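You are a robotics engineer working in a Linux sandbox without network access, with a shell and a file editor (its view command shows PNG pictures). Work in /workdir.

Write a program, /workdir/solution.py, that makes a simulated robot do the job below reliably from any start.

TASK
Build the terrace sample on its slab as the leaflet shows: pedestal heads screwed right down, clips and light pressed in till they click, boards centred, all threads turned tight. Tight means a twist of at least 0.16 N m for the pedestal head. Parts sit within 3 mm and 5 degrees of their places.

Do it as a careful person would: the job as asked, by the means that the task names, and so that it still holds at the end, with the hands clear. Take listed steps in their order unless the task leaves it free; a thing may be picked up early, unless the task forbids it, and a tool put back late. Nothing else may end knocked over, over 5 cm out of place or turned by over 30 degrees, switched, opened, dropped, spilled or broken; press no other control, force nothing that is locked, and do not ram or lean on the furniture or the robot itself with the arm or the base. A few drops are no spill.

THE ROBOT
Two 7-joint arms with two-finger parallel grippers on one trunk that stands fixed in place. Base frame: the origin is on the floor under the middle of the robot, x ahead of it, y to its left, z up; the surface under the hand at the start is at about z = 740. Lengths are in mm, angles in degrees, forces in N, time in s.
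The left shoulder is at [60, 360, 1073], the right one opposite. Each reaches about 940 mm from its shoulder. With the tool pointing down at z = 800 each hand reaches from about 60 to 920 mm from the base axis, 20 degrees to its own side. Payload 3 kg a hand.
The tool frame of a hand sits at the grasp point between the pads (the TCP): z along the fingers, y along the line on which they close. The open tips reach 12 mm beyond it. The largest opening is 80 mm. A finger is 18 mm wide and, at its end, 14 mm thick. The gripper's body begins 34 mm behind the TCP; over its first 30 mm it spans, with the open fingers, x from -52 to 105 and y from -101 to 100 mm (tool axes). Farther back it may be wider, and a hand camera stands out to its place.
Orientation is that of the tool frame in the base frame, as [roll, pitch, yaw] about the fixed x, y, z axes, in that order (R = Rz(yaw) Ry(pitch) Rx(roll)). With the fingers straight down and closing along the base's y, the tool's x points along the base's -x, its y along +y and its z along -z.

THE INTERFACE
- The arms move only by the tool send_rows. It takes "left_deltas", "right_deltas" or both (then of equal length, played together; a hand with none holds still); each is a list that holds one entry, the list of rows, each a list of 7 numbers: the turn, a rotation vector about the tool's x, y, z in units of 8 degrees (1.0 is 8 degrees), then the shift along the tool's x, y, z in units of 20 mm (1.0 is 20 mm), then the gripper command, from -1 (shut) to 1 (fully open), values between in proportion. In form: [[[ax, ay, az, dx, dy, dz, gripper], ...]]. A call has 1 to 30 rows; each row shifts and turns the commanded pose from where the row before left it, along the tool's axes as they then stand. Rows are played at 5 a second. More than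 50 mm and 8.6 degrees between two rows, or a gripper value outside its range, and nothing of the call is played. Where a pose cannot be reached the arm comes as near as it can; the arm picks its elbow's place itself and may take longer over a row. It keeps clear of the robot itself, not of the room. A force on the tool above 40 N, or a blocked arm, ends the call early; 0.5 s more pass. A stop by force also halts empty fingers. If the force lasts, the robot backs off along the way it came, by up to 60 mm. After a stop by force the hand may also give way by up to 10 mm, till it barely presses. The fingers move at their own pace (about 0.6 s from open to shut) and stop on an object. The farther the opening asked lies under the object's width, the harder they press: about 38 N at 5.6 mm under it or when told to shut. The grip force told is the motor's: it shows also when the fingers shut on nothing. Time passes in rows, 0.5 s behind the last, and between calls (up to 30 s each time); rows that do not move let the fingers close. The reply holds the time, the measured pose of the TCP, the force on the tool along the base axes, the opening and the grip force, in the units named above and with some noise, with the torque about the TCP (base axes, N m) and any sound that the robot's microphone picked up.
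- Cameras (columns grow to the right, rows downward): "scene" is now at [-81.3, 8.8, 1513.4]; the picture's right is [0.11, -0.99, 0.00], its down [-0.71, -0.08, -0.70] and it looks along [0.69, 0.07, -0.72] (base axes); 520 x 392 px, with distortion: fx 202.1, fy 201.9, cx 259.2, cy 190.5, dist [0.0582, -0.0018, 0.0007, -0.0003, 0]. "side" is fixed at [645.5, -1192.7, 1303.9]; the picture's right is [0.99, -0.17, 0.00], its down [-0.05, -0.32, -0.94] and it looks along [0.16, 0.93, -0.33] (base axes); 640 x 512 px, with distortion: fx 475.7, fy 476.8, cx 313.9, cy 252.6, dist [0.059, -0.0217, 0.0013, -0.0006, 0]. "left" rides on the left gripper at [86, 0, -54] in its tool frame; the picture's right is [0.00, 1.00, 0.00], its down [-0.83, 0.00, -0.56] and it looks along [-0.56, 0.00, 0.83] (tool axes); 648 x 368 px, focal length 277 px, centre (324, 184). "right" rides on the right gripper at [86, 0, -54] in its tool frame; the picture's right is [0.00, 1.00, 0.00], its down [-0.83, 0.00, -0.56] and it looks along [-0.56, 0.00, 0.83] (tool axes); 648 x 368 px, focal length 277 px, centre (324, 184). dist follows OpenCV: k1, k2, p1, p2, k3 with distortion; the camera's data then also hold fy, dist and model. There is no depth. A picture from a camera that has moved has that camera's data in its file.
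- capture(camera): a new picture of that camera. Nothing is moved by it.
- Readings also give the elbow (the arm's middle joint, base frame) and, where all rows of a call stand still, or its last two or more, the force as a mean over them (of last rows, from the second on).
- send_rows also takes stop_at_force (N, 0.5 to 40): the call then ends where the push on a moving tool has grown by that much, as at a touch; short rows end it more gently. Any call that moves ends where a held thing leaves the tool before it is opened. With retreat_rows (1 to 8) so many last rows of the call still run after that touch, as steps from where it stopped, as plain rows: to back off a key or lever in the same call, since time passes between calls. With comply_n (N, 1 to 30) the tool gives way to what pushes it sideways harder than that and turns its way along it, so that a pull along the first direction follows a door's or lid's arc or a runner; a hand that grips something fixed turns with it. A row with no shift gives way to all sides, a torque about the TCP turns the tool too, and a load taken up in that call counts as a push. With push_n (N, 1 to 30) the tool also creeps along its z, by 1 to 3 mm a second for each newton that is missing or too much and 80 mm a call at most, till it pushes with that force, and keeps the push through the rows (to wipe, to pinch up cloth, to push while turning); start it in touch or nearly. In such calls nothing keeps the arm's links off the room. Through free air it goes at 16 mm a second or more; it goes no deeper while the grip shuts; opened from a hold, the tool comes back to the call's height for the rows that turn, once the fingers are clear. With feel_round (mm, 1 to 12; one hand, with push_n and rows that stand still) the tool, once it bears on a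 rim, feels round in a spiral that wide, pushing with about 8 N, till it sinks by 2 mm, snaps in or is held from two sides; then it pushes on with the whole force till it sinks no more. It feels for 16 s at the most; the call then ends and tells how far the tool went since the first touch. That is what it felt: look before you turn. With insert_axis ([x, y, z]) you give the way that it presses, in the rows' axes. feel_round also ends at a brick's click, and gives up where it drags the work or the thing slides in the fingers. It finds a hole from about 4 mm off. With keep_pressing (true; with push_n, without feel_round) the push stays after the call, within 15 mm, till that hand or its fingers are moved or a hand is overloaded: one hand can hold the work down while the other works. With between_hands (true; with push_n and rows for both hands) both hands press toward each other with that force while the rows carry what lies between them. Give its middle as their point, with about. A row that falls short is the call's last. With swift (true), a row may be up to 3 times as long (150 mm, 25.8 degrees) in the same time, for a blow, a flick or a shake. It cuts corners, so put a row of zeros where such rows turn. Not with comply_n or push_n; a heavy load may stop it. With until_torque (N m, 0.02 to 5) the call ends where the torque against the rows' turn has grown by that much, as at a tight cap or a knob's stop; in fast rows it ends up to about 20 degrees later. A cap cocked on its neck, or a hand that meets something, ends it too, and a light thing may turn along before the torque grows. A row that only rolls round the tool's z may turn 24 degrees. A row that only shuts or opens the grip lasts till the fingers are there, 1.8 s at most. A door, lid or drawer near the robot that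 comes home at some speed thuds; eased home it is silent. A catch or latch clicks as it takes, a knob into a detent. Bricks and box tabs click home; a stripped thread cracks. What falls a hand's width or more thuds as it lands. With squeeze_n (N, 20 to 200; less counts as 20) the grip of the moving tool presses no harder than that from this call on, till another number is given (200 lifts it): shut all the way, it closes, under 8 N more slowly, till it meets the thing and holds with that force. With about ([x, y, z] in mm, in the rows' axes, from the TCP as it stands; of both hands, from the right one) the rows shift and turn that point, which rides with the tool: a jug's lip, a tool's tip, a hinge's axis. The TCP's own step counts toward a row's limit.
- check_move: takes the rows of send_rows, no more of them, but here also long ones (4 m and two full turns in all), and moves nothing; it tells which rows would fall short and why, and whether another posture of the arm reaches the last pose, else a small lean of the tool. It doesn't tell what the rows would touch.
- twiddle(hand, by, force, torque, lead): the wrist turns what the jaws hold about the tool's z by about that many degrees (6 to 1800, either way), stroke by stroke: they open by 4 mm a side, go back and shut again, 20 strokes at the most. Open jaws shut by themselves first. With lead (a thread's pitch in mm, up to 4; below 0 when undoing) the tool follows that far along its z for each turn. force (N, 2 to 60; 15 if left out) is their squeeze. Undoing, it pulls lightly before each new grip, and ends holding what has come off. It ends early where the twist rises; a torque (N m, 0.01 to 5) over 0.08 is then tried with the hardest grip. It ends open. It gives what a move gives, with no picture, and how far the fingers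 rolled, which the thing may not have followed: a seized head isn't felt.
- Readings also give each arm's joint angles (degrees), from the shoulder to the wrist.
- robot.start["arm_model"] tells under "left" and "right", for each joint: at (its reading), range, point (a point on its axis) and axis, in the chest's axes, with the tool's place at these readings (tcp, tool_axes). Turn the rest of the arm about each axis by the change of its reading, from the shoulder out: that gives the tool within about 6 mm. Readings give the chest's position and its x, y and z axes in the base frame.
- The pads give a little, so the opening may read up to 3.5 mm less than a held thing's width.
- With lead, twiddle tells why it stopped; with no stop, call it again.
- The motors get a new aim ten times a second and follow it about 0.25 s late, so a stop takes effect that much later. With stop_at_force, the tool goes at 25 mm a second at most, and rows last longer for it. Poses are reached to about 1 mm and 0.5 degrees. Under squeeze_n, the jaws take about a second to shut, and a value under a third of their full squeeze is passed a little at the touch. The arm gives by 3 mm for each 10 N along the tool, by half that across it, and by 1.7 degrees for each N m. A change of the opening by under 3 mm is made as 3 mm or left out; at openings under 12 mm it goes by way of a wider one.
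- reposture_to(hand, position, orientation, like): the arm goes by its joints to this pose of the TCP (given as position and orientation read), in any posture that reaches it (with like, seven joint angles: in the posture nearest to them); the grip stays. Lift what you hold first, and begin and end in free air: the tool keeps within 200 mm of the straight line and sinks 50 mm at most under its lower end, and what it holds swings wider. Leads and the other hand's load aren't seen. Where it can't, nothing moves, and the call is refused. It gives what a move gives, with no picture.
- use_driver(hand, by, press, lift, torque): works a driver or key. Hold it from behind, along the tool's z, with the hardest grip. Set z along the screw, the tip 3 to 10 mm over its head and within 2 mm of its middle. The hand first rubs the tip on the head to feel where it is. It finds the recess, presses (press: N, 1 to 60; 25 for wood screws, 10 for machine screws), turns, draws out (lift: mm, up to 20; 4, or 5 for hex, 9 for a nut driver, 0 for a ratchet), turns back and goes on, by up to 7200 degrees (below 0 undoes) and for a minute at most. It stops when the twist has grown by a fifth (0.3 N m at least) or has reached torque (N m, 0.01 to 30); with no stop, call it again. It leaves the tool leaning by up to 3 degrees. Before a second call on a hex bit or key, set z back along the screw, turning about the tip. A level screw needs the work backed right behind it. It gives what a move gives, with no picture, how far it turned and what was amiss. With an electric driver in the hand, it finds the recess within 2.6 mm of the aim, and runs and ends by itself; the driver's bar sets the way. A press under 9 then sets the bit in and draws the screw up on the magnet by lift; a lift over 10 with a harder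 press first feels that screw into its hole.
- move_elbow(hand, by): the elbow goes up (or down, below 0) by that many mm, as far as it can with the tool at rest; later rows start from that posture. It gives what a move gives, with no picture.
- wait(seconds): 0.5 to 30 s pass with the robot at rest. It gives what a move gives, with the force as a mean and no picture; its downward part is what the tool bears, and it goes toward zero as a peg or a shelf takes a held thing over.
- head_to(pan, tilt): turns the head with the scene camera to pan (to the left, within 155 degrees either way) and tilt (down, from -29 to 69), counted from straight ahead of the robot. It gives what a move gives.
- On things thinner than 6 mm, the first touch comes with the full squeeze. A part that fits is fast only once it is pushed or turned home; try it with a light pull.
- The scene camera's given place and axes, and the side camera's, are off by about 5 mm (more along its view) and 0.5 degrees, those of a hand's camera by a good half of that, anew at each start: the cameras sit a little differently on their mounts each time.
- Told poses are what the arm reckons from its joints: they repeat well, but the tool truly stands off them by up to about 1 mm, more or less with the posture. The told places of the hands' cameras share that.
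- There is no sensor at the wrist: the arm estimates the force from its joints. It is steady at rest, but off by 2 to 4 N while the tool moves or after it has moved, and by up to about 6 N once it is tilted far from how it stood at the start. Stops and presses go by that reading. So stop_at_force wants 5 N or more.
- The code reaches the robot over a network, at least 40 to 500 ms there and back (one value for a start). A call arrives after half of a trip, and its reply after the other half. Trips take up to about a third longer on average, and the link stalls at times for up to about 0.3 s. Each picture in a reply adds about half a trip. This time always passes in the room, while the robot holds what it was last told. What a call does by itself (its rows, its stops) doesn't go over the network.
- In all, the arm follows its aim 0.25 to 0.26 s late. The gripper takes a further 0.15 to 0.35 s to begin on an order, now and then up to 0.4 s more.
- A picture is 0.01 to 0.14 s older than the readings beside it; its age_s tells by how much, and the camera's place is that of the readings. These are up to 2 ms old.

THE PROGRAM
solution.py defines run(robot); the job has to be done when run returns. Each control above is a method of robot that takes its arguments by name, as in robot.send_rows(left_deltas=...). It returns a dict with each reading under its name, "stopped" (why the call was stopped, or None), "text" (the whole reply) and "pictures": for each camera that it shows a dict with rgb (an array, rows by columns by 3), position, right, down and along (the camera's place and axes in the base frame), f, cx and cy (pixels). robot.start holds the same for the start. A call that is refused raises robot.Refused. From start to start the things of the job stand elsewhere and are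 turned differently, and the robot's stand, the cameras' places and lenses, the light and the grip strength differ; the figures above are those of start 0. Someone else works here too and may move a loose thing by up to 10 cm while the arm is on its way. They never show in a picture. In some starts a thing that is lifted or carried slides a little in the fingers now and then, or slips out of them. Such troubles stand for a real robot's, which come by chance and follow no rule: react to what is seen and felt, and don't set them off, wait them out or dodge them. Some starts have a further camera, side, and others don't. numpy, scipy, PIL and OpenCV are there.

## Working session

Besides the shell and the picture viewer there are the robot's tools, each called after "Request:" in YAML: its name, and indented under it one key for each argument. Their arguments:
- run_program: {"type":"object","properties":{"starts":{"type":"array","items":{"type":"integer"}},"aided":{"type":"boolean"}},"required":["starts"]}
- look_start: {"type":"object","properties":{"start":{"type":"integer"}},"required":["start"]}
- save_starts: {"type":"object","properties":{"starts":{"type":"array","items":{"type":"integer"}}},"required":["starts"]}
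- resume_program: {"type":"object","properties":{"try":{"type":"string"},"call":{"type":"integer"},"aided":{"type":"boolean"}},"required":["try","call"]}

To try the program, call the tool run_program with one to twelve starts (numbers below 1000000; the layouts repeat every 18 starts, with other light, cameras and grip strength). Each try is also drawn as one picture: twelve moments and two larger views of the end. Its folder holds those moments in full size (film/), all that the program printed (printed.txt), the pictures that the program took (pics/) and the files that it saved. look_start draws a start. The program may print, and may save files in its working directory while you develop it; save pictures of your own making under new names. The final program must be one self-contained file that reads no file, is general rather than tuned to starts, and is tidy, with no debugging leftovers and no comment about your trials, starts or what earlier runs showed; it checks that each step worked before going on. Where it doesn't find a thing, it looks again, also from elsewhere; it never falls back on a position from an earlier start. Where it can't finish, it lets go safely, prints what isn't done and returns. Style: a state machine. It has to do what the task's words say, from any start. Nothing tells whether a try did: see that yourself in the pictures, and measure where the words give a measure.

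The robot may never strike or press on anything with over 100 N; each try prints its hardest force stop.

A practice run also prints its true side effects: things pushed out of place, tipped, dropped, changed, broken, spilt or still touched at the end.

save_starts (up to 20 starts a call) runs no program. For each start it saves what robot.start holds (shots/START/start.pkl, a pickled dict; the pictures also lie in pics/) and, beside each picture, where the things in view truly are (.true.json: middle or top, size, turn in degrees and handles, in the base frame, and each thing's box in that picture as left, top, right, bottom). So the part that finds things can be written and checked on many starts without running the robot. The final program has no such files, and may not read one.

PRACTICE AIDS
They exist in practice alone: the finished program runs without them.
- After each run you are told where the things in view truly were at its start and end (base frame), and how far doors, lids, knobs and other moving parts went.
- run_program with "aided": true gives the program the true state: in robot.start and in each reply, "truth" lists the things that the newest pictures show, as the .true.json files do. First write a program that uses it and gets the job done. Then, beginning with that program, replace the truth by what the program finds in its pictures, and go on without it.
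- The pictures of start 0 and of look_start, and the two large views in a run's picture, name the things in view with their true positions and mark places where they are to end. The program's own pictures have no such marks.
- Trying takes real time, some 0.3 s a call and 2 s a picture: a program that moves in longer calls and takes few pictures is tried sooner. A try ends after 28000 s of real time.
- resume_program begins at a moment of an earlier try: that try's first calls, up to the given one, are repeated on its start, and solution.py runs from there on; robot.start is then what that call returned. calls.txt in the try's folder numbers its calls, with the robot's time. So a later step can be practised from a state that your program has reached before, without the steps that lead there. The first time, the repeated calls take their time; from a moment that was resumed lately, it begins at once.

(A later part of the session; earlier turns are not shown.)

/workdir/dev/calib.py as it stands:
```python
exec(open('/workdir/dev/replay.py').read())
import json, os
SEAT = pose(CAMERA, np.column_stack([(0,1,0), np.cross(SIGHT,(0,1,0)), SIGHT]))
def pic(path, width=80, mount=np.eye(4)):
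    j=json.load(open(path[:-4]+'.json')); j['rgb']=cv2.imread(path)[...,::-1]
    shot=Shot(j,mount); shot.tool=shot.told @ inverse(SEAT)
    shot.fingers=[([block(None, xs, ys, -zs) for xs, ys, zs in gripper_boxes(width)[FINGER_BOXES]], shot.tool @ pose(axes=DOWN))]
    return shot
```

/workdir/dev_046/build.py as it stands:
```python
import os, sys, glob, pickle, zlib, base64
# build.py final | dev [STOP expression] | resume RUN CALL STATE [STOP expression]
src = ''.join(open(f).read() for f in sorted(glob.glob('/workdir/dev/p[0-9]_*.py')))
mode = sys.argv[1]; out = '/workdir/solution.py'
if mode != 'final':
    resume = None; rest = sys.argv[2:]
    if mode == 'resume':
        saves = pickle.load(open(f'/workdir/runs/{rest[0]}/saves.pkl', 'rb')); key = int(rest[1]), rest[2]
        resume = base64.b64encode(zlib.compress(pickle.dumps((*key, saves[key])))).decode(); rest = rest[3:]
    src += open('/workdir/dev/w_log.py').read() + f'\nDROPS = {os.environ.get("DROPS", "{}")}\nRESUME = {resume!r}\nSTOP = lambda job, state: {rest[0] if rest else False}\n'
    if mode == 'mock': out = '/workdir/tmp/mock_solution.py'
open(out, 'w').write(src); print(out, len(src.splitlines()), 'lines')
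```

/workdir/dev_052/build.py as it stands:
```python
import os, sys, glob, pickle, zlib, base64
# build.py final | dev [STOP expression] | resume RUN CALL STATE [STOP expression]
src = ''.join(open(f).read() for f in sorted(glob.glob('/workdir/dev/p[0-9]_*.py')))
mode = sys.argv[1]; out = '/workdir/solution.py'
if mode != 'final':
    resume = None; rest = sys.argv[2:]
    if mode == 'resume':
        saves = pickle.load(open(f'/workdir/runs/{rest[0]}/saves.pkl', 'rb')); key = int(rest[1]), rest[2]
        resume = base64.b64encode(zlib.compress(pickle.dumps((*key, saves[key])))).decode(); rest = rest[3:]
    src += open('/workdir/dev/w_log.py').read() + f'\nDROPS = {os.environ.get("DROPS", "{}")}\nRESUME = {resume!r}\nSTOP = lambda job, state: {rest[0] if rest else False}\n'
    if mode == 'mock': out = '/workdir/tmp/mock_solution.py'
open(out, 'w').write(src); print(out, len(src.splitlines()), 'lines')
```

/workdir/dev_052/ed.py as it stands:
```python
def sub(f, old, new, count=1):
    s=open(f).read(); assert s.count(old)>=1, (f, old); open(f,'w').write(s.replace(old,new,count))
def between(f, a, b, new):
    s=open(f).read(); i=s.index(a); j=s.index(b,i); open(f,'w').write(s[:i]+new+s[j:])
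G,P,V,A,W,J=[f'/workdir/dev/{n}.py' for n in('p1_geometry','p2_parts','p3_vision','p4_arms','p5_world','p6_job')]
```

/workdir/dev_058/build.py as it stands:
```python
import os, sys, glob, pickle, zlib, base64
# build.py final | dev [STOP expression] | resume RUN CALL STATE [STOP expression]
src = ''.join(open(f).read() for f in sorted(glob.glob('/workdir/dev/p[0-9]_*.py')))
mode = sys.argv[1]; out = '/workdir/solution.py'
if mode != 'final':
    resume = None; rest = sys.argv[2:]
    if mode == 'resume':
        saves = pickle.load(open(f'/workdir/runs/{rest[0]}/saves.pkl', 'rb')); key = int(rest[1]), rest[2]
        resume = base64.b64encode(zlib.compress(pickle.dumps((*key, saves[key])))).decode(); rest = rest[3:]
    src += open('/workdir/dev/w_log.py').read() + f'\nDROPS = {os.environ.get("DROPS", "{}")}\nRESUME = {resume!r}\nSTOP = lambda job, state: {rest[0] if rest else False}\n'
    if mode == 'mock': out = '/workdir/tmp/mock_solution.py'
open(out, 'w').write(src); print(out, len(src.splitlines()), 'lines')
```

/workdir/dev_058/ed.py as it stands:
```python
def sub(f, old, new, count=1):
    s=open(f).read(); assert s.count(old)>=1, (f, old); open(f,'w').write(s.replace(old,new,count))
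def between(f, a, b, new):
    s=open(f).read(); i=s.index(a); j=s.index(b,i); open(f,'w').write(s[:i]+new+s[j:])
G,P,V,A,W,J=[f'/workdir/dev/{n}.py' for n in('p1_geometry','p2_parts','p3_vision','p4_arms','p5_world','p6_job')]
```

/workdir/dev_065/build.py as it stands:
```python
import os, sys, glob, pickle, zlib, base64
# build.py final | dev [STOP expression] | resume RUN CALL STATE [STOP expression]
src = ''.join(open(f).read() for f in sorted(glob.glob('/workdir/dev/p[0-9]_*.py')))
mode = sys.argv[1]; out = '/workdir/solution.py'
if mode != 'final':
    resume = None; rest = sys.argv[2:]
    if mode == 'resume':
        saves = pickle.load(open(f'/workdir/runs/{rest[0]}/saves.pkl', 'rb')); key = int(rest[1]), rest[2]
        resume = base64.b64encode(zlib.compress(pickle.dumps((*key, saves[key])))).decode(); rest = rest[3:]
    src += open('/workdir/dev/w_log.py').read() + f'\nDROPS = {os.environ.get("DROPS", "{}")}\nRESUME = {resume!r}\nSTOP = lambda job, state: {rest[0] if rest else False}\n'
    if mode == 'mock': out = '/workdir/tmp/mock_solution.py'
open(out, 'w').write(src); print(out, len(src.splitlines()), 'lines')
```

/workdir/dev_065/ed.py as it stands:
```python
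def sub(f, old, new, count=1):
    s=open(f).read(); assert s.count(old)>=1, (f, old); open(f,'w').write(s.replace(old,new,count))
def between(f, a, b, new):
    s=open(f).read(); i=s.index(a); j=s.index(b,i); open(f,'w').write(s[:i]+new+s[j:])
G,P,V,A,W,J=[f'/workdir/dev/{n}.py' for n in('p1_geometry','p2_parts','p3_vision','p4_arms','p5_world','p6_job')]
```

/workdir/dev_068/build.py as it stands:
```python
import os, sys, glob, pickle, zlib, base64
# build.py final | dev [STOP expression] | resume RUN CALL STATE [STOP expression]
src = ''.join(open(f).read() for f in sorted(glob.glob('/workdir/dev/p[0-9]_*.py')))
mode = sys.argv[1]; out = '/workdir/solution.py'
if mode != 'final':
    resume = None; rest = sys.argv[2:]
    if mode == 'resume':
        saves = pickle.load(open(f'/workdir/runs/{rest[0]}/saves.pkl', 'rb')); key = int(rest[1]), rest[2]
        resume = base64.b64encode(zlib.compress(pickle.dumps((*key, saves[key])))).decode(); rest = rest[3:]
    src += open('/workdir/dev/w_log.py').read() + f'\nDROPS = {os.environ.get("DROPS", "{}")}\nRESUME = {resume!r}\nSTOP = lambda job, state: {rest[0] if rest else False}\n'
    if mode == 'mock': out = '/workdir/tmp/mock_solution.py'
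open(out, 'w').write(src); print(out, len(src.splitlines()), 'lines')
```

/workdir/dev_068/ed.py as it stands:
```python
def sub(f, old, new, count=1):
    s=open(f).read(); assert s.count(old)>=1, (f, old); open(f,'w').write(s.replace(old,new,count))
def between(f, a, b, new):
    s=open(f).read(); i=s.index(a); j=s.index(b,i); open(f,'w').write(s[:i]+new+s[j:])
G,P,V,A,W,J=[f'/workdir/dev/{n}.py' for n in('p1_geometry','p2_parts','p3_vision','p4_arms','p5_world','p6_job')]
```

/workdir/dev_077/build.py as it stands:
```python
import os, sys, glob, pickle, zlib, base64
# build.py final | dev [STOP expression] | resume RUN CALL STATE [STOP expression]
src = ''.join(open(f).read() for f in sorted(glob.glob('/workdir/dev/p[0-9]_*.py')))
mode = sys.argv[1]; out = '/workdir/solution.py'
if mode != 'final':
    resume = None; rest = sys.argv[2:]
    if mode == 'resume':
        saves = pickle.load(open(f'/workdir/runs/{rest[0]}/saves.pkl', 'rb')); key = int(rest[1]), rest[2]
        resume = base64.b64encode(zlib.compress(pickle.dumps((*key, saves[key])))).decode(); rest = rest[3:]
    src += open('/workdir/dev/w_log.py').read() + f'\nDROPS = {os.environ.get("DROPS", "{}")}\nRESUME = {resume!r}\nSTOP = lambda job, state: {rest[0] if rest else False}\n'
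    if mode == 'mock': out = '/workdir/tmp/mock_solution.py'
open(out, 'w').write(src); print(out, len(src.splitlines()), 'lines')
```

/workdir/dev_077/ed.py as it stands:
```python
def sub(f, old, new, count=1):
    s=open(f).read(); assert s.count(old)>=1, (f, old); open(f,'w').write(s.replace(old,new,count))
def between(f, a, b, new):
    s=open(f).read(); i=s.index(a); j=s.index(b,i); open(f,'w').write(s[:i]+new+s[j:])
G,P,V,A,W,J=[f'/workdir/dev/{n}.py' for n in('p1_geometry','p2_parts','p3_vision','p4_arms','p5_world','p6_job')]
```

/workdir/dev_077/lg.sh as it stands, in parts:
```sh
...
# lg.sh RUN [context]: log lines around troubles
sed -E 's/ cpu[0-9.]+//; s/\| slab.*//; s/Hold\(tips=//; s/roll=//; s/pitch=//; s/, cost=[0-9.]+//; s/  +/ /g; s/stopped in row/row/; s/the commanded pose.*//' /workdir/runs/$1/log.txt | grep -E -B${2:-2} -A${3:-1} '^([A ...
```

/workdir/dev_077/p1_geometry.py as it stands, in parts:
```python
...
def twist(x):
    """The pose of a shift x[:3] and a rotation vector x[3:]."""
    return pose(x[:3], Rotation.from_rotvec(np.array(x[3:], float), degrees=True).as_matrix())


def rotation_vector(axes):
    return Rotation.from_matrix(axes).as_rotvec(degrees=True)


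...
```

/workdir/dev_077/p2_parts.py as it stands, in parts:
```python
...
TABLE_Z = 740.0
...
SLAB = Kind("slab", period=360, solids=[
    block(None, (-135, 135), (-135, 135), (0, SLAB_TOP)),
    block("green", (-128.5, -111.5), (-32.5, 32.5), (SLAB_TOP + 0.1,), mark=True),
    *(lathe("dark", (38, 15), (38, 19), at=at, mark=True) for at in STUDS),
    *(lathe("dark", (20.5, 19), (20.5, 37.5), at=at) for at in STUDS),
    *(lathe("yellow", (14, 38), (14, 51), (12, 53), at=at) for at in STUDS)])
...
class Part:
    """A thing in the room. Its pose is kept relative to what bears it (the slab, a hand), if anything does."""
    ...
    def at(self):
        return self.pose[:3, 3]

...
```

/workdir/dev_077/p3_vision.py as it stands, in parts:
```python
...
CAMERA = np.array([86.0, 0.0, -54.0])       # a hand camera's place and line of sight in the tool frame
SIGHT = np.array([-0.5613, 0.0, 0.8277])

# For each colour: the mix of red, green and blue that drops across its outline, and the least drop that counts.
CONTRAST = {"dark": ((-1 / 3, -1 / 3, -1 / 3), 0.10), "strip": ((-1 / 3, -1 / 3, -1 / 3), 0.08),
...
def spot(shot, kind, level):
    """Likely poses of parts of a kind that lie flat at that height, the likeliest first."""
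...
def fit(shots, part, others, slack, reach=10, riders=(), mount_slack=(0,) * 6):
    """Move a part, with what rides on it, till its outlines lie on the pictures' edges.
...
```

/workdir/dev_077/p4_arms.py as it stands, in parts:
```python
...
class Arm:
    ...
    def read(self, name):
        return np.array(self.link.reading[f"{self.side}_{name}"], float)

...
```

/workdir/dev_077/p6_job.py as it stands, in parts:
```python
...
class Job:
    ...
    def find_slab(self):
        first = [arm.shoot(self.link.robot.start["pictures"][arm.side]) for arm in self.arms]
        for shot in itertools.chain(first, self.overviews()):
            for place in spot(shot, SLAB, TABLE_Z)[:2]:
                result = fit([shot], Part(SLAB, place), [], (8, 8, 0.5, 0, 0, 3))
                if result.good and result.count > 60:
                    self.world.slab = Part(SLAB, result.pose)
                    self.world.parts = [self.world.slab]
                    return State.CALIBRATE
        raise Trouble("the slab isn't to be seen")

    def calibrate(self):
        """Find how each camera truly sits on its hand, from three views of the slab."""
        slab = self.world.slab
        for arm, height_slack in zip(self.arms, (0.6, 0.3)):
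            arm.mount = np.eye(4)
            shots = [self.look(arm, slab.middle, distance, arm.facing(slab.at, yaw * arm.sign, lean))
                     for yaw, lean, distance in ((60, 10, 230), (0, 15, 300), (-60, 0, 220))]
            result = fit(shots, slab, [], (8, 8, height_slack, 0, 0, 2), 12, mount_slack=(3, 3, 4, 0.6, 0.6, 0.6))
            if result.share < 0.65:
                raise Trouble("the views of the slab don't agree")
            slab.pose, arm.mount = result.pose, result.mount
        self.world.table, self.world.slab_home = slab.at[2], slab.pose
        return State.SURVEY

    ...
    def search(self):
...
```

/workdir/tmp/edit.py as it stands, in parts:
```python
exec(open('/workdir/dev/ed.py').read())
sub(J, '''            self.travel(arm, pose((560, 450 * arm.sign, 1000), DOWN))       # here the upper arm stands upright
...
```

View /workdir/tmp/v.png

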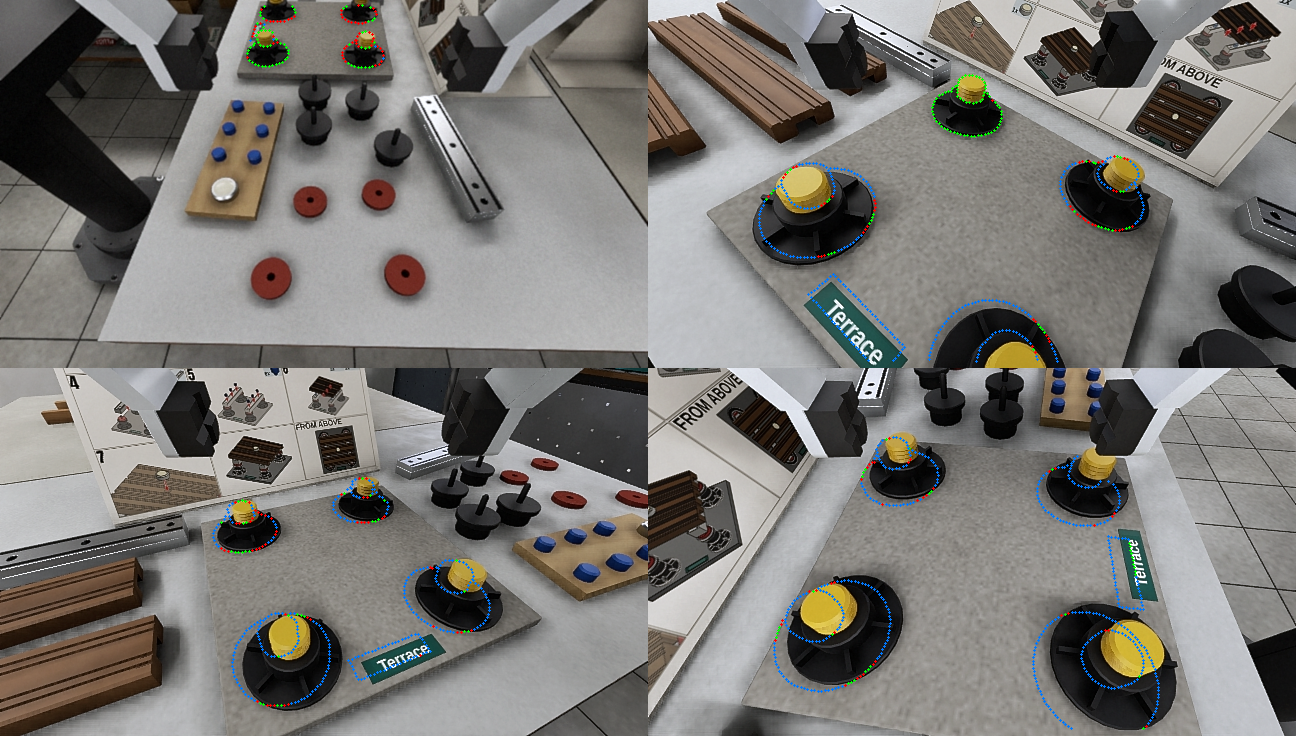

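```bash
cd /workdir && python3 - <<'E'
exec(open('/workdir/dev/ed.py').read())
sub(J,'''            result = fit(shots, slab, [], (8, 8, height_slack, 0, 0, 2), 12, mount_slack=(3, 3, 4, 0.6, 0.6, 0.6))
''','''            places = [slab.pose] + [place for shot in shots for place in spot(shot, SLAB, slab.at[2])[:1]]
            result = max((fit(shots, Part(SLAB, place), [], (8, 8, height_slack, 0, 0, 2), reach, mount_slack=MOUNT_SLACK)
                          for place in places for reach in (12, 24)), key=lambda result: result.share)
''')
sub(J,"result = fit([shot], Part(SLAB, place), [], (8, 8, 0.5, 0, 0, 3))","result = fit([shot], Part(SLAB, place), [], (8, 8, 0.5, 0, 0, 3), mount_slack=MOUNT_SLACK)")
sub(V,'''SIGHT = np.array([-0.5613, 0.0, 0.8277])
''','''SIGHT = np.array([-0.5613, 0.0, 0.8277])
MOUNT_SLACK = (3, 3, 4, 0.6, 0.6, 0.6)      # how far it may sit off that, along and about its own axes
''')
E
cat > tmp/t7.py <<'E'
exec(open('/workdir/dev/calib.py').read())
from multiprocessing import Pool
cv2.setNumThreads(1)
def one(a):
    s,seed=a; rng=np.random.default_rng(seed+s); d=f'/workdir/runs/077_start{s}/pics/'; t=time.time()
    err={h: twist(rng.normal(size=6)*(3,3,5,.4,.4,.4)*(seed>0)) for h in ('left','right')}
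    line=f'{s} {seed}'; slab=None
    for h in ('left','right'):
        shot=pic(d+f'000_{h}.png',mount=err[h])
        for place in spot(shot,SLAB,TABLE_Z)[:2]:
            r=fit([shot],Part(SLAB,place),[],(8,8,.5,0,0,3),mount_slack=MOUNT_SLACK); line+=f' {r.share:.2f}'
            if r.good and r.count>60 and slab is None: slab=r.part
    if slab is None: return line+' NOT IN FIRST'
    for h,hs in (('left',.6),('right',.3))[:1 if s==300 else 2]:
        shots=[pic(f,mount=err[h]) for f in sorted(glob.glob(d+f'*_{h}.png'))[1:4]]
        places = [slab.pose] + [place for shot in shots for place in spot(shot, SLAB, slab.at[2])[:1]]
        rs=[fit(shots, Part(SLAB, place), [], (8, 8, hs, 0, 0, 2), reach, mount_slack=MOUNT_SLACK) for place in places for reach in (12, 24)]
        r=max(rs,key=lambda r:r.share); slab.pose=r.pose; m=err[h]@r.mount
        line+=f' | {h[0]} {rs[0].share:.2f}>{r.share:.2f} n{sum(q.share>r.share-.03 for q in rs)} {m[:3,3]} {np.int32(np.round(rotation_vector(m[:3,:3])*10))}'
    return line+f' {slab.at} %.0fs'%(time.time()-t)
with Pool(2) as p:
    for l in p.imap(one,[(s,k) for s in (300,298,299,302,305,307) for k in (0,1,2)]): print(l,flush=True)
E
OMP_NUM_THREADS=1 python3 tmp/t7.py
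```

```text
300 0 0.98 0.30 | l 0.97>0.97 n8 [ 2.1 -2.1  5.9] [2 2 2] [708.7  79.6 740.2] 10s
300 1 0.98 0.32 | l 0.97>0.97 n8 [ 1.7 -2.4  5.7] [1 3 0] [708.7  79.6 740.4] 10s
300 2 0.99 0.30 | l 0.97>0.97 n8 [ 2.5 -2.1  5.7] [2 1 4] [708.6  79.6 740.5] 11s
298 0 0.99 0.19 0.96 0.14 | l 0.98>0.98 n8 [-0.2  0.6  6.4] [0 0 1] | r 0.98>0.98 n8 [ 2.4 -1.4 -4.7] [ 0  0 -1] [740.4  61.9 740.1] 17s
298 1 0.98 0.19 0.96 0.12 | l 0.97>0.98 n8 [-0.   0.4  6.4] [-1 -1  1] | r 0.98>0.98 n8 [ 1.7 -1.5 -4.8] [ 0  1 -2] [740.4  62.  740.1] 17s
298 2 1.00 0.19 0.95 0.14 | l 0.98>0.98 n8 [-0.5  0.4  6.4] [-1  0  0] | r 0.98>0.98 n8 [ 2.1 -1.5 -4.7] [ 0  1 -2] [740.4  62.  740.1] 17s
299 0 0.99 0.19 0.98 | l 0.98>0.98 n8 [-0.  -0.7 -3.8] [ 2 -1  3] | r 0.98>0.98 n8 [ 1.  -3.5  4. ] [0 0 2] [743.4  54.4 740. ] 17s
299 1 0.99 0.19 0.98 | l 0.98>0.98 n8 [-0.3 -0.9 -3.8] [1 0 2] | r 0.98>0.98 n8 [ 0.7 -3.6  4.1] [0 0 1] [743.4  54.4 739.9] 16s
299 2 0.99 0.20 0.98 | l 0.98>0.98 n8 [-0.4 -1.1 -4.1] [1 0 0] | r 0.98>0.98 n8 [ 1.3 -3.6  3.8] [-1 -1  2] [743.3  54.4 740.2] 16s
302 0 0.98 0.98 | l 0.96>0.96 n8 [-1.6 -0.1 -0.7] [-4 -1  1] | r 0.97>0.97 n8 [ 1.3 -1.9  5.9] [ 3  1 -4] [741.4  55.8 740.1] 16s
302 1 0.98 0.97 | l 0.96>0.96 n8 [-1.  -0.1 -0.7] [-4 -2  4] | r 0.97>0.97 n8 [ 1.5 -2.   5.7] [ 2  1 -3] [741.4  55.7 740.2] 16s
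302 2 0.97 0.98 | l 0.96>0.96 n8 [-2.1 -0.1 -0.7] [-4  1 -1] | r 0.97>0.97 n8 [ 1.5 -1.9  5.9] [ 3  1 -4] [741.4  55.8 740.1] 15s
305 0 0.98 0.97 | l 0.97>0.97 n8 [-2.   0.6 -2.5] [ 1 -2  0] | r 0.98>0.98 n8 [ 0.1 -0.8  4.7] [ 0 -2  0] [745.5  75.8 740. ] 16s
305 1 0.94 0.98 | l 0.95>0.95 n8 [-3.7  0.1 -2.6] [-1  2 -4] | r 0.97>0.98 n8 [ 0.8 -0.8  4.5] [ 0 -4  1] [745.5  75.7 740.1] 16s
305 2 0.97 0.98 | l 0.97>0.97 n8 [-2.   0.8 -2.5] [ 1 -2 -1] | r 0.97>0.97 n8 [ 0.8 -0.7  4.5] [ 1 -4  0] [745.4  75.7 740.1] 16s
307 0 0.99 0.18 0.94 | l 0.98>0.98 n8 [ 1.9  2.1 -2.3] [0 1 0] | r 0.98>0.98 n8 [1.3 1.5 7.2] [2 1 0] [718.2  64.5 739.9] 16s
307 1 0.99 0.18 0.95 | l 0.98>0.98 n8 [ 2.5  2.3 -2.5] [0 0 1] | r 0.98>0.98 n8 [1.3 1.7 7. ] [3 1 1] [718.1  64.5 740.1] 17s
307 2 0.98 0.18 0.97 | l 0.98>0.98 n7 [ 2.1  2.  -2.4] [-1  0  0] | r 0.98>0.98 n8 [1.8 1.3 7. ] [1 0 2] [718.2  64.4 740.1] 16s
```

```bash
cd /workdir && for f in $(ls runs/0[3-6]*/log2.txt); do grep -H "RETURN_SLAB t" $f | awk 'NR>=1' | python3 -c "
import sys,re
best=None
for l in sys.stdin:
    F=eval(re.search(r'F(\[.*?\])',l).group(1))
    if best is None or F[0]<best[0][0]: best=(F,l)
    if 'limit' in l: print('LIMIT',l[5:150].rstrip())
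if best: print(best[1][5:17],best[0],end=' ; ')
"; done | cut -c1-1500; echo; ls runs/077_start305/pics | grep png | sed 's/.png//' | tr '\n' ' ' | cut -c400-1200
```

```text
030_start119 [-19.3, 2.7, -0.9] ; 031_start121 [-18.6, -2.0, -0.2] ; 033_start119 [-18.0, 2.7, -0.9] ; 038_start115 [-16.3, 3.6, -0.7] ; 038_start202 [-16.7, -0.4, -0.2] ; 038_start205 [-17.7, 2.4, 0.5] ; 038_start208 [-18.5, 0.3, 0.8] ; 038_start209 [-16.9, 1.8, -2.2] ; 040_start212 [-19.4, 2.8, 0.2] ; 040_start230 [-21.7, -0.1, 0.2] ; 040_start231 [-18.0, 0.2, -0.6] ; 040_start232 [-21.9, -0.7, -1.2] ; 040_start233 [-21.6, 2.4, 0.8] ; 040_start235 [-19.3, -0.1, 0.1] ; 040_start236 [-20.1, -1.7, -1.3] ; 040_start238 [-20.5, -0.7, -0.2] ; 040_start239 [-16.7, 0.7, 0.1] ; LIMIT 040_start240/log2.txt:  610 RETURN_SLAB t1152.1 l n23 [548.3, 67.8, 760.5] [179.7, 11.0, 177.6] F[1.1, -1.7, -0.5] Tz0.07 w79.9 J[58, 38, -22, 12
040_start240 [-19.1, 1.5, 0.3] ; 042_start231 [-20.1, -0.2, 0.0] ; 042_start240 [-19.3, 0.5, 0.8] ; 042_start250 [-17.3, -1.7, 0.7] ; 044_start241 [-21.8, 2.9, 0.7] ; 045_start241 [-20.1, 2.7, 0.9] ; 047_start258 [-17.3, -0.5, -1.3] ; 047_start260 [-16.9, 3.2, 1.0] ; 047_start263 [-19.5, 3.3, -0.7] ; 052_start254 [-19.6, -0.4, 1.5] ; 052_start256 [-22.0, 0.3, -2.8] ; 053_start257 [-17.6, -1.4, 2.5] ; 055_start257 [-16.2, -1.1, 1.1] ; 057_start257 [-19.2, -1.0, -0.8] ; 059_start271 [-18.8, 0.8, -0.7] ; 059_start274 [-17.5, -2.0, 0.8] ; 059_start275 [-18.7, -1.3, -1.6] ; 066_start281 [-19.6, 0.7, -1.8] ; 066_start292 [-18.6, -0.9, 0.8] ; 

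_left 362_right 370_right 378_right 381_left 389_left 405_left 419_left 421_left 428_left 444_left 457_left 460_right 468_right 483_right 485_right 492_right 507_right 509_right 517_right 539_right 541_right 544_right 546_right 548_right 550_right 552_right 554_right 556_right 559_right 561_right 569_left 589_left 602_left 605_right 612_right 628_right 631_left 633_left 637_left 639_left 646_left 654_left 656_left 659_left 665_left 673_left 680_left 682_left 684_left 690_left 699_left 701_left 704_right 711_right 713_right 729_right 737_left 739_left 746_left 753_left 760_left 
```

```bash
cd /workdir && python3 - <<'E'
import cv2, numpy as np
d='/workdir/runs/077_start305/pics/'
ims=[]
for n in ('405_left','419_left','444_left','457_left','517_right','539_right','541_right','550_right','554_right','589_left','602_left','628_right'):
    im=cv2.imread(d+n+'.png')[::-1,::-1]; im=im[44:324,144:504].copy(); cv2.putText(im,n,(4,20),0,.6,(0,255,255),2); ims.append(im)
cv2.imwrite('/workdir/tmp/v.png',np.vstack([np.hstack(ims[i:i+4]) for i in (0,4,8)]))
E
```

```text
(no output)
```

View /workdir/tmp/v.png

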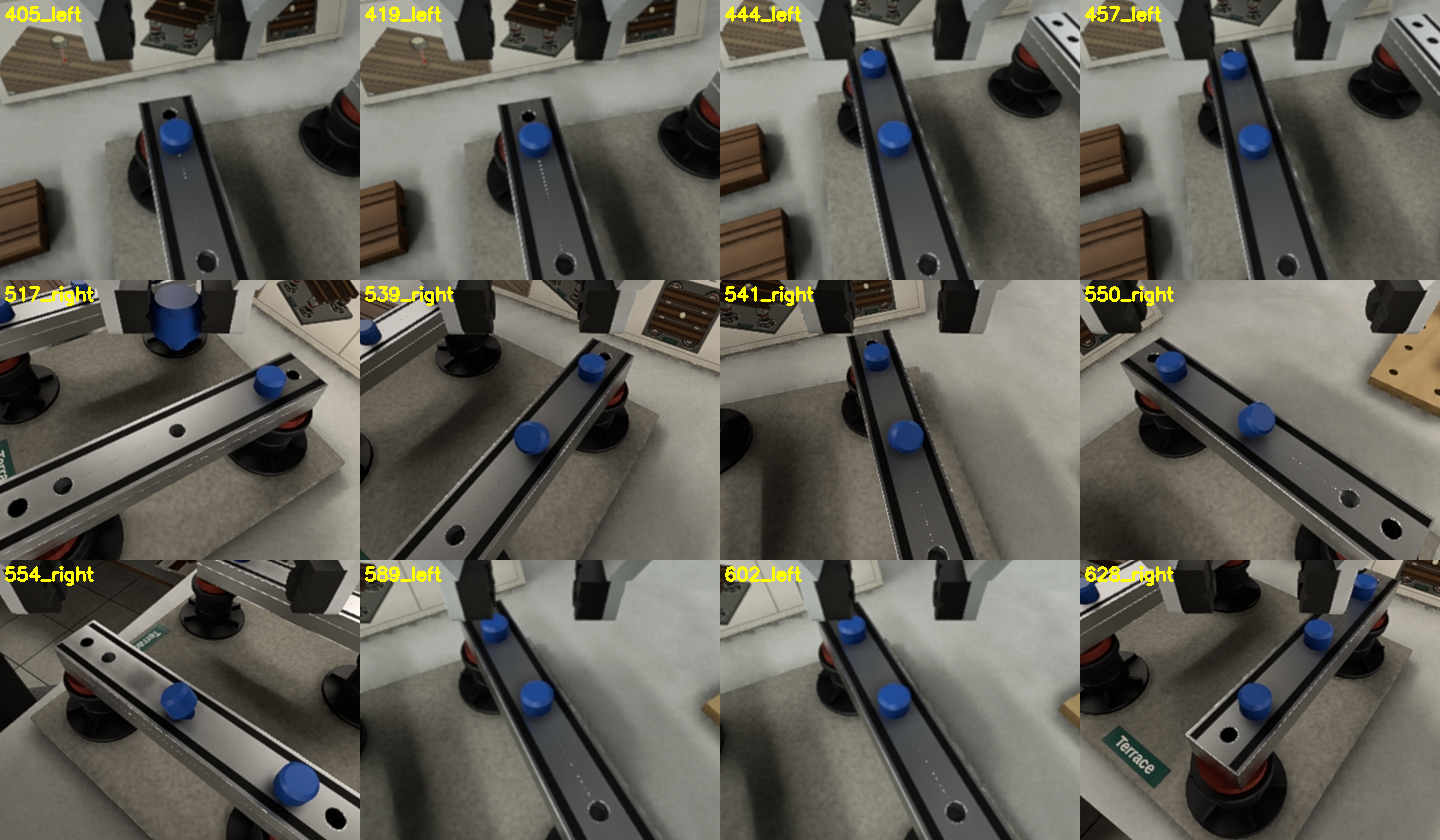

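```bash
cd /workdir && python3 dev/build.py dev "job.seat is not None and job.seats.index(job.seat) >= 16"
```

```text
/workdir/solution.py 2255 lines
```

Request:
run_program:
  starts: [300,305]
  aided: true

```text
start 300: the program ran to its end; ended at 999 s after 532 calls; force stops 1, the hardest at 40 N; side effects: none; picture: runs/078_start300/film.png
truly, at the start (base frame, mm): pedestal slab middle [708.0, 80.0, 766.0], turned -90.0 degrees; joist pad middle [710.0, -301.0, 744.0], turned -92.0 degrees; joist pad middle [673.0, -395.0, 744.0], turned -59.0 degrees; joist pad middle [796.0, -289.0, 744.0], turned -81.0 degrees; joist pad middle [814.0, -389.0, 744.0], turned -103.0 degrees; aluminium joist middle [837.0, 334.0, 752.0], turned 1.0 degrees; aluminium joist middle [898.0, -222.0, 752.0], turned 10.0 degrees; reeded teak board middle [586.0, 417.0, 750.0], turned -95.0 degrees; drilled teak board middle [759.0, 401.0, 750.0], turned -87.0 degrees; reeded teak board middle [675.0, 380.0, 750.0], turned -90.0 degrees; pedestal head middle [710.0, -113.0, 766.0], turned -86.0 degrees; pedestal head middle [711.0, -185.0, 766.0], turned -92.0 degrees; pedestal head middle [783.0, -132.0, 766.0], turned -84.0 degrees; pedestal head middle [819.0, -222.0, 766.0], turned -90.0 degrees; board clip middle [594.0, -143.0, 754.0], turned -94.0 degrees; board clip middle [590.0, -191.0, 754.0], turned -94.0 degrees
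truly, at the end (base frame, mm): pedestal slab middle [673.0, 80.0, 766.0], turned -91.0 degrees; joist pad middle [584.0, 0.0, 807.0], turned -59.0 degrees; joist pad middle [760.0, -2.0, 807.0], turned -29.0 degrees; joist pad middle [762.0, 159.0, 807.0], turned -51.0 degrees; joist pad middle [585.0, 160.0, 807.0], turned -42.0 degrees; aluminium joist middle [674.0, 159.0, 823.0], turned 89.0 degrees; aluminium joist middle [671.0, -1.0, 823.0], turned -91.0 degrees; reeded teak board middle [586.0, 417.0, 750.0], turned -95.0 degrees; drilled teak board middle [759.0, 401.0, 750.0], turned -87.0 degrees; reeded teak board middle [675.0, 380.0, 750.0], turned -90.0 degrees; pedestal head middle [762.0, 159.0, 804.0], turned -56.0 degrees; pedestal head middle [760.0, -1.0, 804.0], turned -63.0 degrees; pedestal head middle [586.0, 161.0, 804.0], turned -57.0 degrees; pedestal head middle [584.0, 1.0, 804.0], turned -64.0 degrees; board clip middle [674.0, 159.0, 837.0], turned -77.0 degrees; board clip middle [671.0, -1.0, 837.0], turned -78.0 degrees
150 log lines; last: [532] t998 CHOOSE>SIGHT cpu0.0 seat16 left board [674.6 379.2 740.3] Hold(height=8, roll=0.0, pitch=0.0, cost=0.0, depth=5.0) turn 0 cost 5 
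CARRY: the pad left the fingers
GRASP: the jaws didn't close on the pad
SIGHT: the pad isn't where it was
CARRY: the joist left the fingers
SIGHT: the fingers have no room at the joist
PRESS: the left arm was stopped: stopped in row 1 (left hand): the force on the tool passed its limit at 40 N (the readi

start 305: the program ran to its end; ended at 900 s after 501 calls; force stops 0; side effects: none; picture: runs/078_start305/film.png
truly, at the start (base frame, mm): pedestal slab middle [746.0, 76.0, 766.0], turned -94.0 degrees; joist pad middle [714.0, -293.0, 744.0], turned -90.0 degrees; joist pad middle [706.0, -363.0, 744.0], turned -105.0 degrees; joist pad middle [790.0, -288.0, 744.0], turned -87.0 degrees; joist pad middle [869.0, -357.0, 744.0], turned -69.0 degrees; aluminium joist middle [861.0, 377.0, 752.0], turned 3.0 degrees; aluminium joist middle [859.0, -211.0, 752.0], turned -5.0 degrees; reeded teak board middle [591.0, 408.0, 750.0], turned -93.0 degrees; drilled teak board middle [769.0, 378.0, 750.0], turned -88.0 degrees; reeded teak board middle [680.0, 365.0, 750.0], turned -90.0 degrees; pedestal head middle [638.0, -120.0, 766.0], turned -95.0 degrees; pedestal head middle [701.0, -218.0, 766.0], turned -77.0 degrees; pedestal head middle [781.0, -130.0, 766.0], turned -104.0 degrees; pedestal head middle [785.0, -213.0, 766.0], turned -90.0 degrees; board clip middle [576.0, -190.0, 754.0], turned -91.0 degrees; board clip middle [575.0, -238.0, 754.0], turned -91.0 degrees
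truly, at the end (base frame, mm): pedestal slab middle [681.0, 76.0, 766.0], turned -95.0 degrees; joist pad middle [762.0, -11.0, 807.0], turned -80.0 degrees; joist pad middle [600.0, 163.0, 807.0], turned -51.0 degrees; joist pad middle [776.0, 148.0, 807.0], turned -47.0 degrees; joist pad middle [587.0, 4.0, 807.0], turned 17.0 degrees; aluminium joist middle [688.0, 156.0, 823.0], turned 85.0 degrees; aluminium joist middle [675.0, -3.0, 823.0], turned -95.0 degrees; reeded teak board middle [591.0, 408.0, 750.0], turned -93.0 degrees; drilled teak board middle [769.0, 378.0, 750.0], turned -88.0 degrees; reeded teak board middle [680.0, 365.0, 750.0], turned -90.0 degrees; pedestal head middle [776.0, 148.0, 804.0], turned -57.0 degrees; pedestal head middle [600.0, 163.0, 804.0], turned -28.0 degrees; pedestal head middle [587.0, 4.0, 804.0], turned -75.0 degrees; pedestal head middle [762.0, -11.0, 804.0], turned -70.0 degrees; board clip middle [753.0, 150.0, 837.0], turned -63.0 degrees; board clip middle [610.0, 3.0, 837.0], turned -68.0 degrees
120 log lines; last: [501] t899 CHOOSE>SIGHT cpu0.0 seat16 left board [679.6 364.2 739.8] Hold(height=8, roll=0.0, pitch=0.0, cost=0.0, depth=5.0) turn 0 cost 5
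```

```bash
cd /workdir && awk '/seat10/{f=1} f' runs/078_start305/log.txt | sed 's/| slab.*//' | grep -v "SIGHT>\|GRASP>" | cut -c1-150 | head -50; grep "PRESS t\|PUSH t" runs/078_start305/log2.txt | sed 's/J\[[^]]*\]//; s/Tz[-0-9.]* //' | cut -c1-135 | head -36
```

```text
[325] t656 CHOOSE>SIGHT cpu0.5 seat10 left clip [ 575.4 -189.3  751.9] Hold(height=2, roll=0, pitch=0, cost=0, depth=5.0) turn 300 cost 0 
[333] t678 CARRY>LOWER cpu0.2 clip [753.2 149.7 902.9] err [ 0.2 -0.3 -1.1] tilt 0.3/0 inhand [ 0.3  0.4 14.7] [ 0.   0.2 -0.1] 
[335] t684 LOWER>PRESS cpu0.0 off [ 0.5 -0.6 -0.1] F[ 0.3 -0.2  1.8]
[338] t692 PRESS>RELEASE cpu0.0 off [ 0.4 -0.4 -2.9] F[ 3.4 -1.3  2.5]
[349] t697 CHECK>CHOOSE cpu0.1 clip [753.  149.7 835.3] err [0.  0.7 0.3] tilt 0.0/0 
[351] t697 CHOOSE>SIGHT cpu0.4 seat11 left clip [ 623.6 -190.5  751.8] Hold(height=2, roll=0, pitch=0, cost=0, depth=5.0) turn 300 cost 5 
[358] t713 CARRY>LOWER cpu0.2 clip [687.  154.5 905. ] err [-66.    5.5  70. ] tilt 0.2/0 inhand [-0.7 -0.3 14.3] [-0.3  0.3 -0. ] 
[360] t718 LOWER>PRESS cpu0.0 off [ 0.4 -0.5  0.6] F[-1.6  0.8  2. ]
[363] t730 PRESS>RELEASE cpu0.0 off [ 0.2 -0.9 -2.2] F[-1.5  1.3  3.5]
[377] t735 CHECK>PUSH cpu0.1 clip [687.3 155.2 835.5] err [-65.7   6.2   0.5] tilt 0.0/0 
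[379] t749 PUSH>CHECK cpu0.1
[390] t751 CHECK>CHOOSE cpu0.1 clip [687.  155.5 835.1] err [-66.    6.5   0.1] tilt 0.0/0 
[392] t751 CHOOSE>SIGHT cpu0.2 seat12 right clip [ 573.  -285.4  751.9] Hold(height=2, roll=0, pitch=0, cost=0, depth=5.0) turn 30 cost 0 
[400] t769 CARRY>LOWER cpu0.2 clip [618.2 161.1 904.5] err [-0.8  0.1  0.5] tilt 0.1/0 inhand [ 0.6 -0.3 12.4] [0.3 0.2 0.4] 
[402] t776 LOWER>PRESS cpu0.1 off [0.3 0.1 1.1] F[-0.1  1.6  0.6]
[406] t782 PRESS>RELEASE cpu0.0 off [-0.2  0.1 -0.2] F[-0.1  1.9  0.4]
[415] t787 CHECK>CHOOSE cpu0.1 clip [621.5 161.7 835.4] err [-0.5 -0.3  0.4] tilt 0.0/0 
[417] t787 CHOOSE>SIGHT cpu0.2 seat13 right clip [ 622.7 -238.3  751.7] Hold(height=2, roll=0, pitch=0, cost=0, depth=5.0) turn 30 cost 0 
[424] t802 CARRY>LOWER cpu0.2 clip [741.2  -7.9 904.2] err [ -11.8 -157.9   69.2] tilt 0.3/0 inhand [ 0.2 -0.3 13.1] [0.1 0.1 0.3] 
[426] t808 LOWER>PRESS cpu0.0 off [-0.  -0.2  0.6] F[1.2 1.  1. ]
[429] t814 PRESS>RELEASE cpu0.0 off [ 0.8  0.5 -0.9] F[-2.8 -1.9  2.9]
[438] t819 CHECK>CHOOSE cpu0.1 clip [741.1  -8.7 834.7] err [ -11.9 -158.7   -0.3] tilt 0.0/0 
[440] t819 CHOOSE>SIGHT cpu0.1 seat14 right clip [ 621.6 -286.7  751.8] Hold(height=2, roll=0, pitch=0, cost=0, depth=5.0) turn 30 cost 0 
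[447] t834 CARRY>LOWER cpu0.3 clip [676.5  -2.7 904.3] err [ -76.4 -152.7   69.3] tilt 0.4/0 inhand [ 0.9 -0.3 14.4] [-0.   0.1  0.4] 
[449] t839 LOWER>PRESS cpu0.0 off [0.6 0.3 0.5] F[-1.5 -0.4  4.4]
[452] t849 PRESS>RELEASE cpu0.0 off [ 0.6  0.7 -1.7] F[-0.6 -1.5  0.9]
[465] t855 CHECK>PUSH cpu0.1 clip [675.9  -2.9 835. ] err [ -77.1 -152.9   -0. ] tilt 0.0/0 
[467] t869 PUSH>CHECK cpu0.1
[478] t870 CHECK>CHOOSE cpu0.1 clip [675.3  -3.  834.8] err [ -77.7 -153.    -0.2] tilt 0.0/0 
[480] t870 CHOOSE>SIGHT cpu0.1 seat15 right clip [ 574.5 -237.4  751.7] Hold(height=2, roll=0, pitch=0, cost=0, depth=5.0) turn 30 cost 0 
[487] t885 CARRY>LOWER cpu0.3 clip [610.8   3.5 904.1] err [-0.2  0.5 -0.9] tilt 0.1/0 inhand [-0.5 -0.4 15. ] [0.3 0.3 0.2] 
[489] t890 LOWER>PRESS cpu0.0 off [ 0.6  0.6 -0.1] F[-0.5  0.4  5.7]
[492] t894 PRESS>RELEASE cpu0.0 off [ 0.7  0.7 -1.7] F[-0.5 -0.8 -0.6]
[499] t899 CHECK>CHOOSE cpu0.1 clip [609.5   2.6 834.8] err [-0.5 -0.4 -0.2] tilt 0.0/0 
[501] t899 CHOOSE>SIGHT cpu0.0 seat16 left board [679.6 364.2 739.8] Hold(height=8, roll=0.0, pitch=0.0, cost=0.0, depth=5.0) turn 0 cost 5 
  339 PRESS t684.7 l n1 [753.4, 149.1, 849.7] [-179.9, 0.1, 144.9] F[-0.7, 0.8, 6.3] w16.7  
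  340 PRESS t685.7 l n1 [753.4, 149.2, 849.7] [-180.0, 0.3, 144.9] F[1.2, -0.6, 8.2] w16.7  
  341 PRESS t686.7 l n1 [753.5, 149.3, 849.6] [-180.0, 0.3, 144.9] F[-0.7, -0.1, 13.4] w16.7  
  342 PRESS t687.7 l n1 [753.9, 149.3, 849.5] [179.9, 0.5, 144.9] F[1.0, 0.0, 15.7] w16.7  
  343 PRESS t688.7 l n1 [754.2, 149.0, 849.1] [179.9, 0.6, 144.9] F[-1.4, 0.6, 19.4] w16.7  
  344 PRESS t689.7 l n1 [754.2, 149.1, 848.0] [179.9, 0.7, 144.9] F[0.5, 0.3, 21.7] w16.7  
  345 PRESS t690.6 l n1 [754.0, 149.1, 846.7] [-180.0, 0.5, 144.9] F[0.8, -1.8, 22.4] w16.7  ['heard: snap']
  346 PRESS t691.8 l n2 [753.6, 149.1, 847.0] [-180.0, 0.4, 144.9] F[3.4, -1.3, 2.5] w16.7  
  364 PRESS t719.3 l n1 [686.6, 155.8, 850.2] [-179.8, 0.3, 144.9] F[-0.7, -0.3, 4.6] w16.7  
  365 PRESS t720.3 l n1 [686.8, 155.8, 850.2] [-179.9, 0.5, 144.9] F[-0.9, 0.2, 9.5] w16.7  
  366 PRESS t721.3 l n1 [686.9, 156.0, 850.1] [-179.9, 0.5, 144.9] F[-2.1, 0.5, 13.3] w16.7  
  367 PRESS t722.3 l n1 [686.9, 155.9, 849.6] [-179.7, 0.7, 144.9] F[-1.6, 1.3, 17.6] w16.7  
  368 PRESS t723.2 l n1 [687.3, 155.7, 849.0] [-179.8, 0.8, 144.9] F[-2.6, 1.4, 20.2] w16.7  
  369 PRESS t724.2 l n1 [687.1, 155.6, 847.1] [-179.8, 0.9, 144.9] F[-1.4, 1.4, 21.5] w16.7  
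  370 PRESS t725.2 l n1 [687.1, 155.7, 846.9] [-179.9, 0.9, 144.9] F[-2.4, 1.5, 24.4] w16.7  
  371 PRESS t726.2 l n1 [687.1, 155.7, 846.8] [-179.9, 1.1, 144.9] F[-2.2, 1.9, 29.3] w16.7  
  372 PRESS t727.1 l n1 [687.1, 155.8, 846.8] [-179.9, 1.1, 144.9] F[-3.3, 1.0, 33.4] w16.7  
  373 PRESS t728.1 l n1 [687.1, 155.8, 846.8] [-179.9, 1.2, 144.9] F[-2.4, 1.3, 37.7] w16.7  
  374 PRESS t729.5 l n3 [686.7, 155.3, 847.4] [-179.8, 1.3, 144.9] F[-1.5, 1.3, 3.5] w16.7  
  380 PUSH t736.9 l n4 [686.4, 155.2, 896.0] [-179.7, 0.0, 134.9] F[-0.9, 0.4, 1.3] w0.0  
  381 PUSH t738.1 l n2 [686.3, 154.7, 876.5] [-179.7, 0.1, 135.1] F[-1.4, -2.3, 1.0] w0.0  
  382 PUSH t740.4 l n8 [687.2, 155.9, 860.5] [-179.7, 0.0, 135.1] F[0.1, -1.6, 1.1] w0.0  ['stopped in row 7 (left hand): the force on 
  383 PUSH t741.4 l n1 [687.2, 155.8, 860.3] [-179.8, 0.2, 135.1] F[0.6, -1.0, 6.2] w0.0  
  384 PUSH t742.3 l n1 [687.2, 155.7, 860.3] [-179.8, 0.3, 135.1] F[-0.4, -0.5, 9.5] w0.0  
  385 PUSH t743.3 l n1 [687.4, 155.9, 860.2] [-179.8, 0.4, 135.1] F[-1.2, -1.4, 12.9] w0.0  
  386 PUSH t744.3 l n1 [687.4, 156.0, 860.1] [-179.9, 0.5, 135.1] F[-1.7, -0.9, 18.1] w0.0  
  387 PUSH t745.3 l n1 [687.6, 155.8, 859.6] [-179.9, 0.6, 135.1] F[-3.0, -0.4, 21.6] w0.0  
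  388 PUSH t746.3 l n1 [687.1, 155.9, 858.9] [-179.9, 0.6, 135.1] F[-4.9, -0.3, 26.6] w0.0  ['heard: snap']
  389 PUSH t747.5 l n2 [686.6, 155.9, 859.2] [-180.0, 0.6, 135.1] F[1.8, -1.5, 4.6] w0.0  
  390 PUSH t748.7 l n2 [686.6, 156.1, 893.2] [-179.9, 0.5, 135.1] F[0.1, -0.3, 0.2] w0.0  
  407 PRESS t776.8 r n1 [621.4, 161.6, 848.5] [179.9, 0.4, -124.6] F[0.5, 1.5, 2.5] w16.3  
  408 PRESS t777.8 r n1 [621.9, 161.9, 848.3] [179.6, 0.3, -124.5] F[-1.1, 1.7, 7.2] w16.7  
  409 PRESS t778.8 r n1 [621.9, 161.9, 848.2] [179.6, 0.5, -124.5] F[-0.3, 1.2, 10.1] w16.7  
  410 PRESS t779.8 r n1 [621.8, 161.7, 848.0] [179.7, 0.6, -124.6] F[0.1, 0.5, 14.3] w16.7  
  411 PRESS t780.8 r n1 [621.4, 161.4, 847.1] [179.9, 0.5, -124.5] F[-1.0, 1.3, 15.9] w16.7  ['heard: snap']
  412 PRESS t781.9 r n2 [621.4, 161.5, 847.3] [179.9, 0.4, -124.1] F[-0.1, 1.9, 0.4] w16.7  
```

```bash
cd /workdir && grep -c "heard: snap" runs/078_start30{0,5}/log2.txt; grep -A14 "CARRY: the" runs/078_start300/log.txt | sed 's/| slab.*//; s/Hold(height=/H(/' | cut -c1-150 | head -34
```

```text
runs/078_start300/log2.txt:6
runs/078_start305/log2.txt:6
CARRY: the pad left the fingers
[259] t527 CARRY>RECOVER cpu0.0
[260] t530 RECOVER>FIND_FALLEN cpu0.0
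[262] t560 FIND_FALLEN>CHOOSE cpu4.5 pad [ 764.2 -273.6  740. ] err [ 0.2 -0.6  0. ] tilt 0.0/0 
[274] t560 CHOOSE>SIGHT cpu0.1 seat6 right pad [ 764.2 -273.6  740. ] H(2, roll=0, pitch=0, cost=0, depth=5.0) turn 90 cost 0 
[274] t566 SIGHT>GRASP cpu0.3 pad [ 764.3 -273.9  740.1] err [ 0.3 -0.9  0.1] tilt 0.0/0
[276] t574 GRASP>CARRY cpu0.0 w38.6
[281] t578 CARRY>LOWER cpu0.1 pad [586.4 162.  874.3] err [ 1.4  1.  -0.7] tilt 0.8/0 inhand [-0.2 -0.4 15. ] [ 0.  -0.7  0. ] 
[283] t585 LOWER>RELEASE cpu0.0 off [ 0.2 -0.2  0. ] F[1.  1.7 0.6]
[289] t590 CHECK>CHOOSE cpu0.1 pad [585.6 160.1 804. ] err [0.6 0.1 1. ] tilt 0.0/0 
[291] t590 CHOOSE>SIGHT cpu0.1 seat7 right pad [ 710.4 -302.1  740.7] H(2, roll=0, pitch=0, cost=0, depth=5.0) turn 30 cost 0 
[291] t595 SIGHT>GRASP cpu0.3 pad [ 710.5 -301.7  740.7] err [ 0.5 -0.7  0.7] tilt 0.0/0
GRASP: the jaws didn't close on the pad
[293] t602 GRASP>RECOVER cpu0.0 w0.0
[297] t605 RECOVER>CHOOSE cpu0.0
--
CARRY: the joist left the fingers
[328] t655 CARRY>RECOVER cpu0.0
[329] t659 RECOVER>FIND_FALLEN cpu0.0
[331] t701 FIND_FALLEN>CHOOSE cpu21.2 joist [849.4 334.7 739.7] err [ 0.4 -0.3 -0.3] dyaw 0.1 tilt 0.0/0 
[343] t701 CHOOSE>SIGHT cpu0.0 seat8 left joist [849.4 334.7 739.7] H(2.2, roll=14, pitch=0, cost=14, depth=5.0) turn 180 cost 25 
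[343] t709 SIGHT>GRASP cpu0.3 joist [849.6 334.7 739.7] err [ 0.6 -0.3 -0.3] dyaw 0.1 tilt 0.0/0
[345] t718 GRASP>CARRY cpu0.0 w36.3
[350] t722 CARRY>LOWER cpu0.2 joist [676.5 239.9 882.6] err [0.5 0.  0.5] dyaw 0.5 tilt 8.8/9 inhand [-0.4 -1.8 25.9] [ 5.2  0.4 -0.1] 
[352] t728 LOWER>RELEASE cpu0.0 off [ 0.5 -0.  -0.5] F[-0.6 -1.   0.3]
[358] t734 CHECK>CHOOSE cpu0.2 joist [673.7 159.2 811.7] err [-0.3 -0.8  0.7] dyaw -0.3 tilt 0.0/0 
[360] t734 CHOOSE>SIGHT cpu0.0 seat9 right joist [ 898.  -222.4  740.5] H(1.2, roll=-18, pitch=0, cost=18, depth=5.0) turn 180 cost 30 
SIGHT: the fingers have no room at the joist
[360] t741 SIGHT>RECOVER cpu0.2 joist [ 898.3 -222.9  740.5] err [ 0.3 -0.9  0.5] dyaw 0.3 tilt 0.0/0
[363] t745 RECOVER>CHOOSE cpu0.0
[365] t745 CHOOSE>DRAG cpu0.0
```

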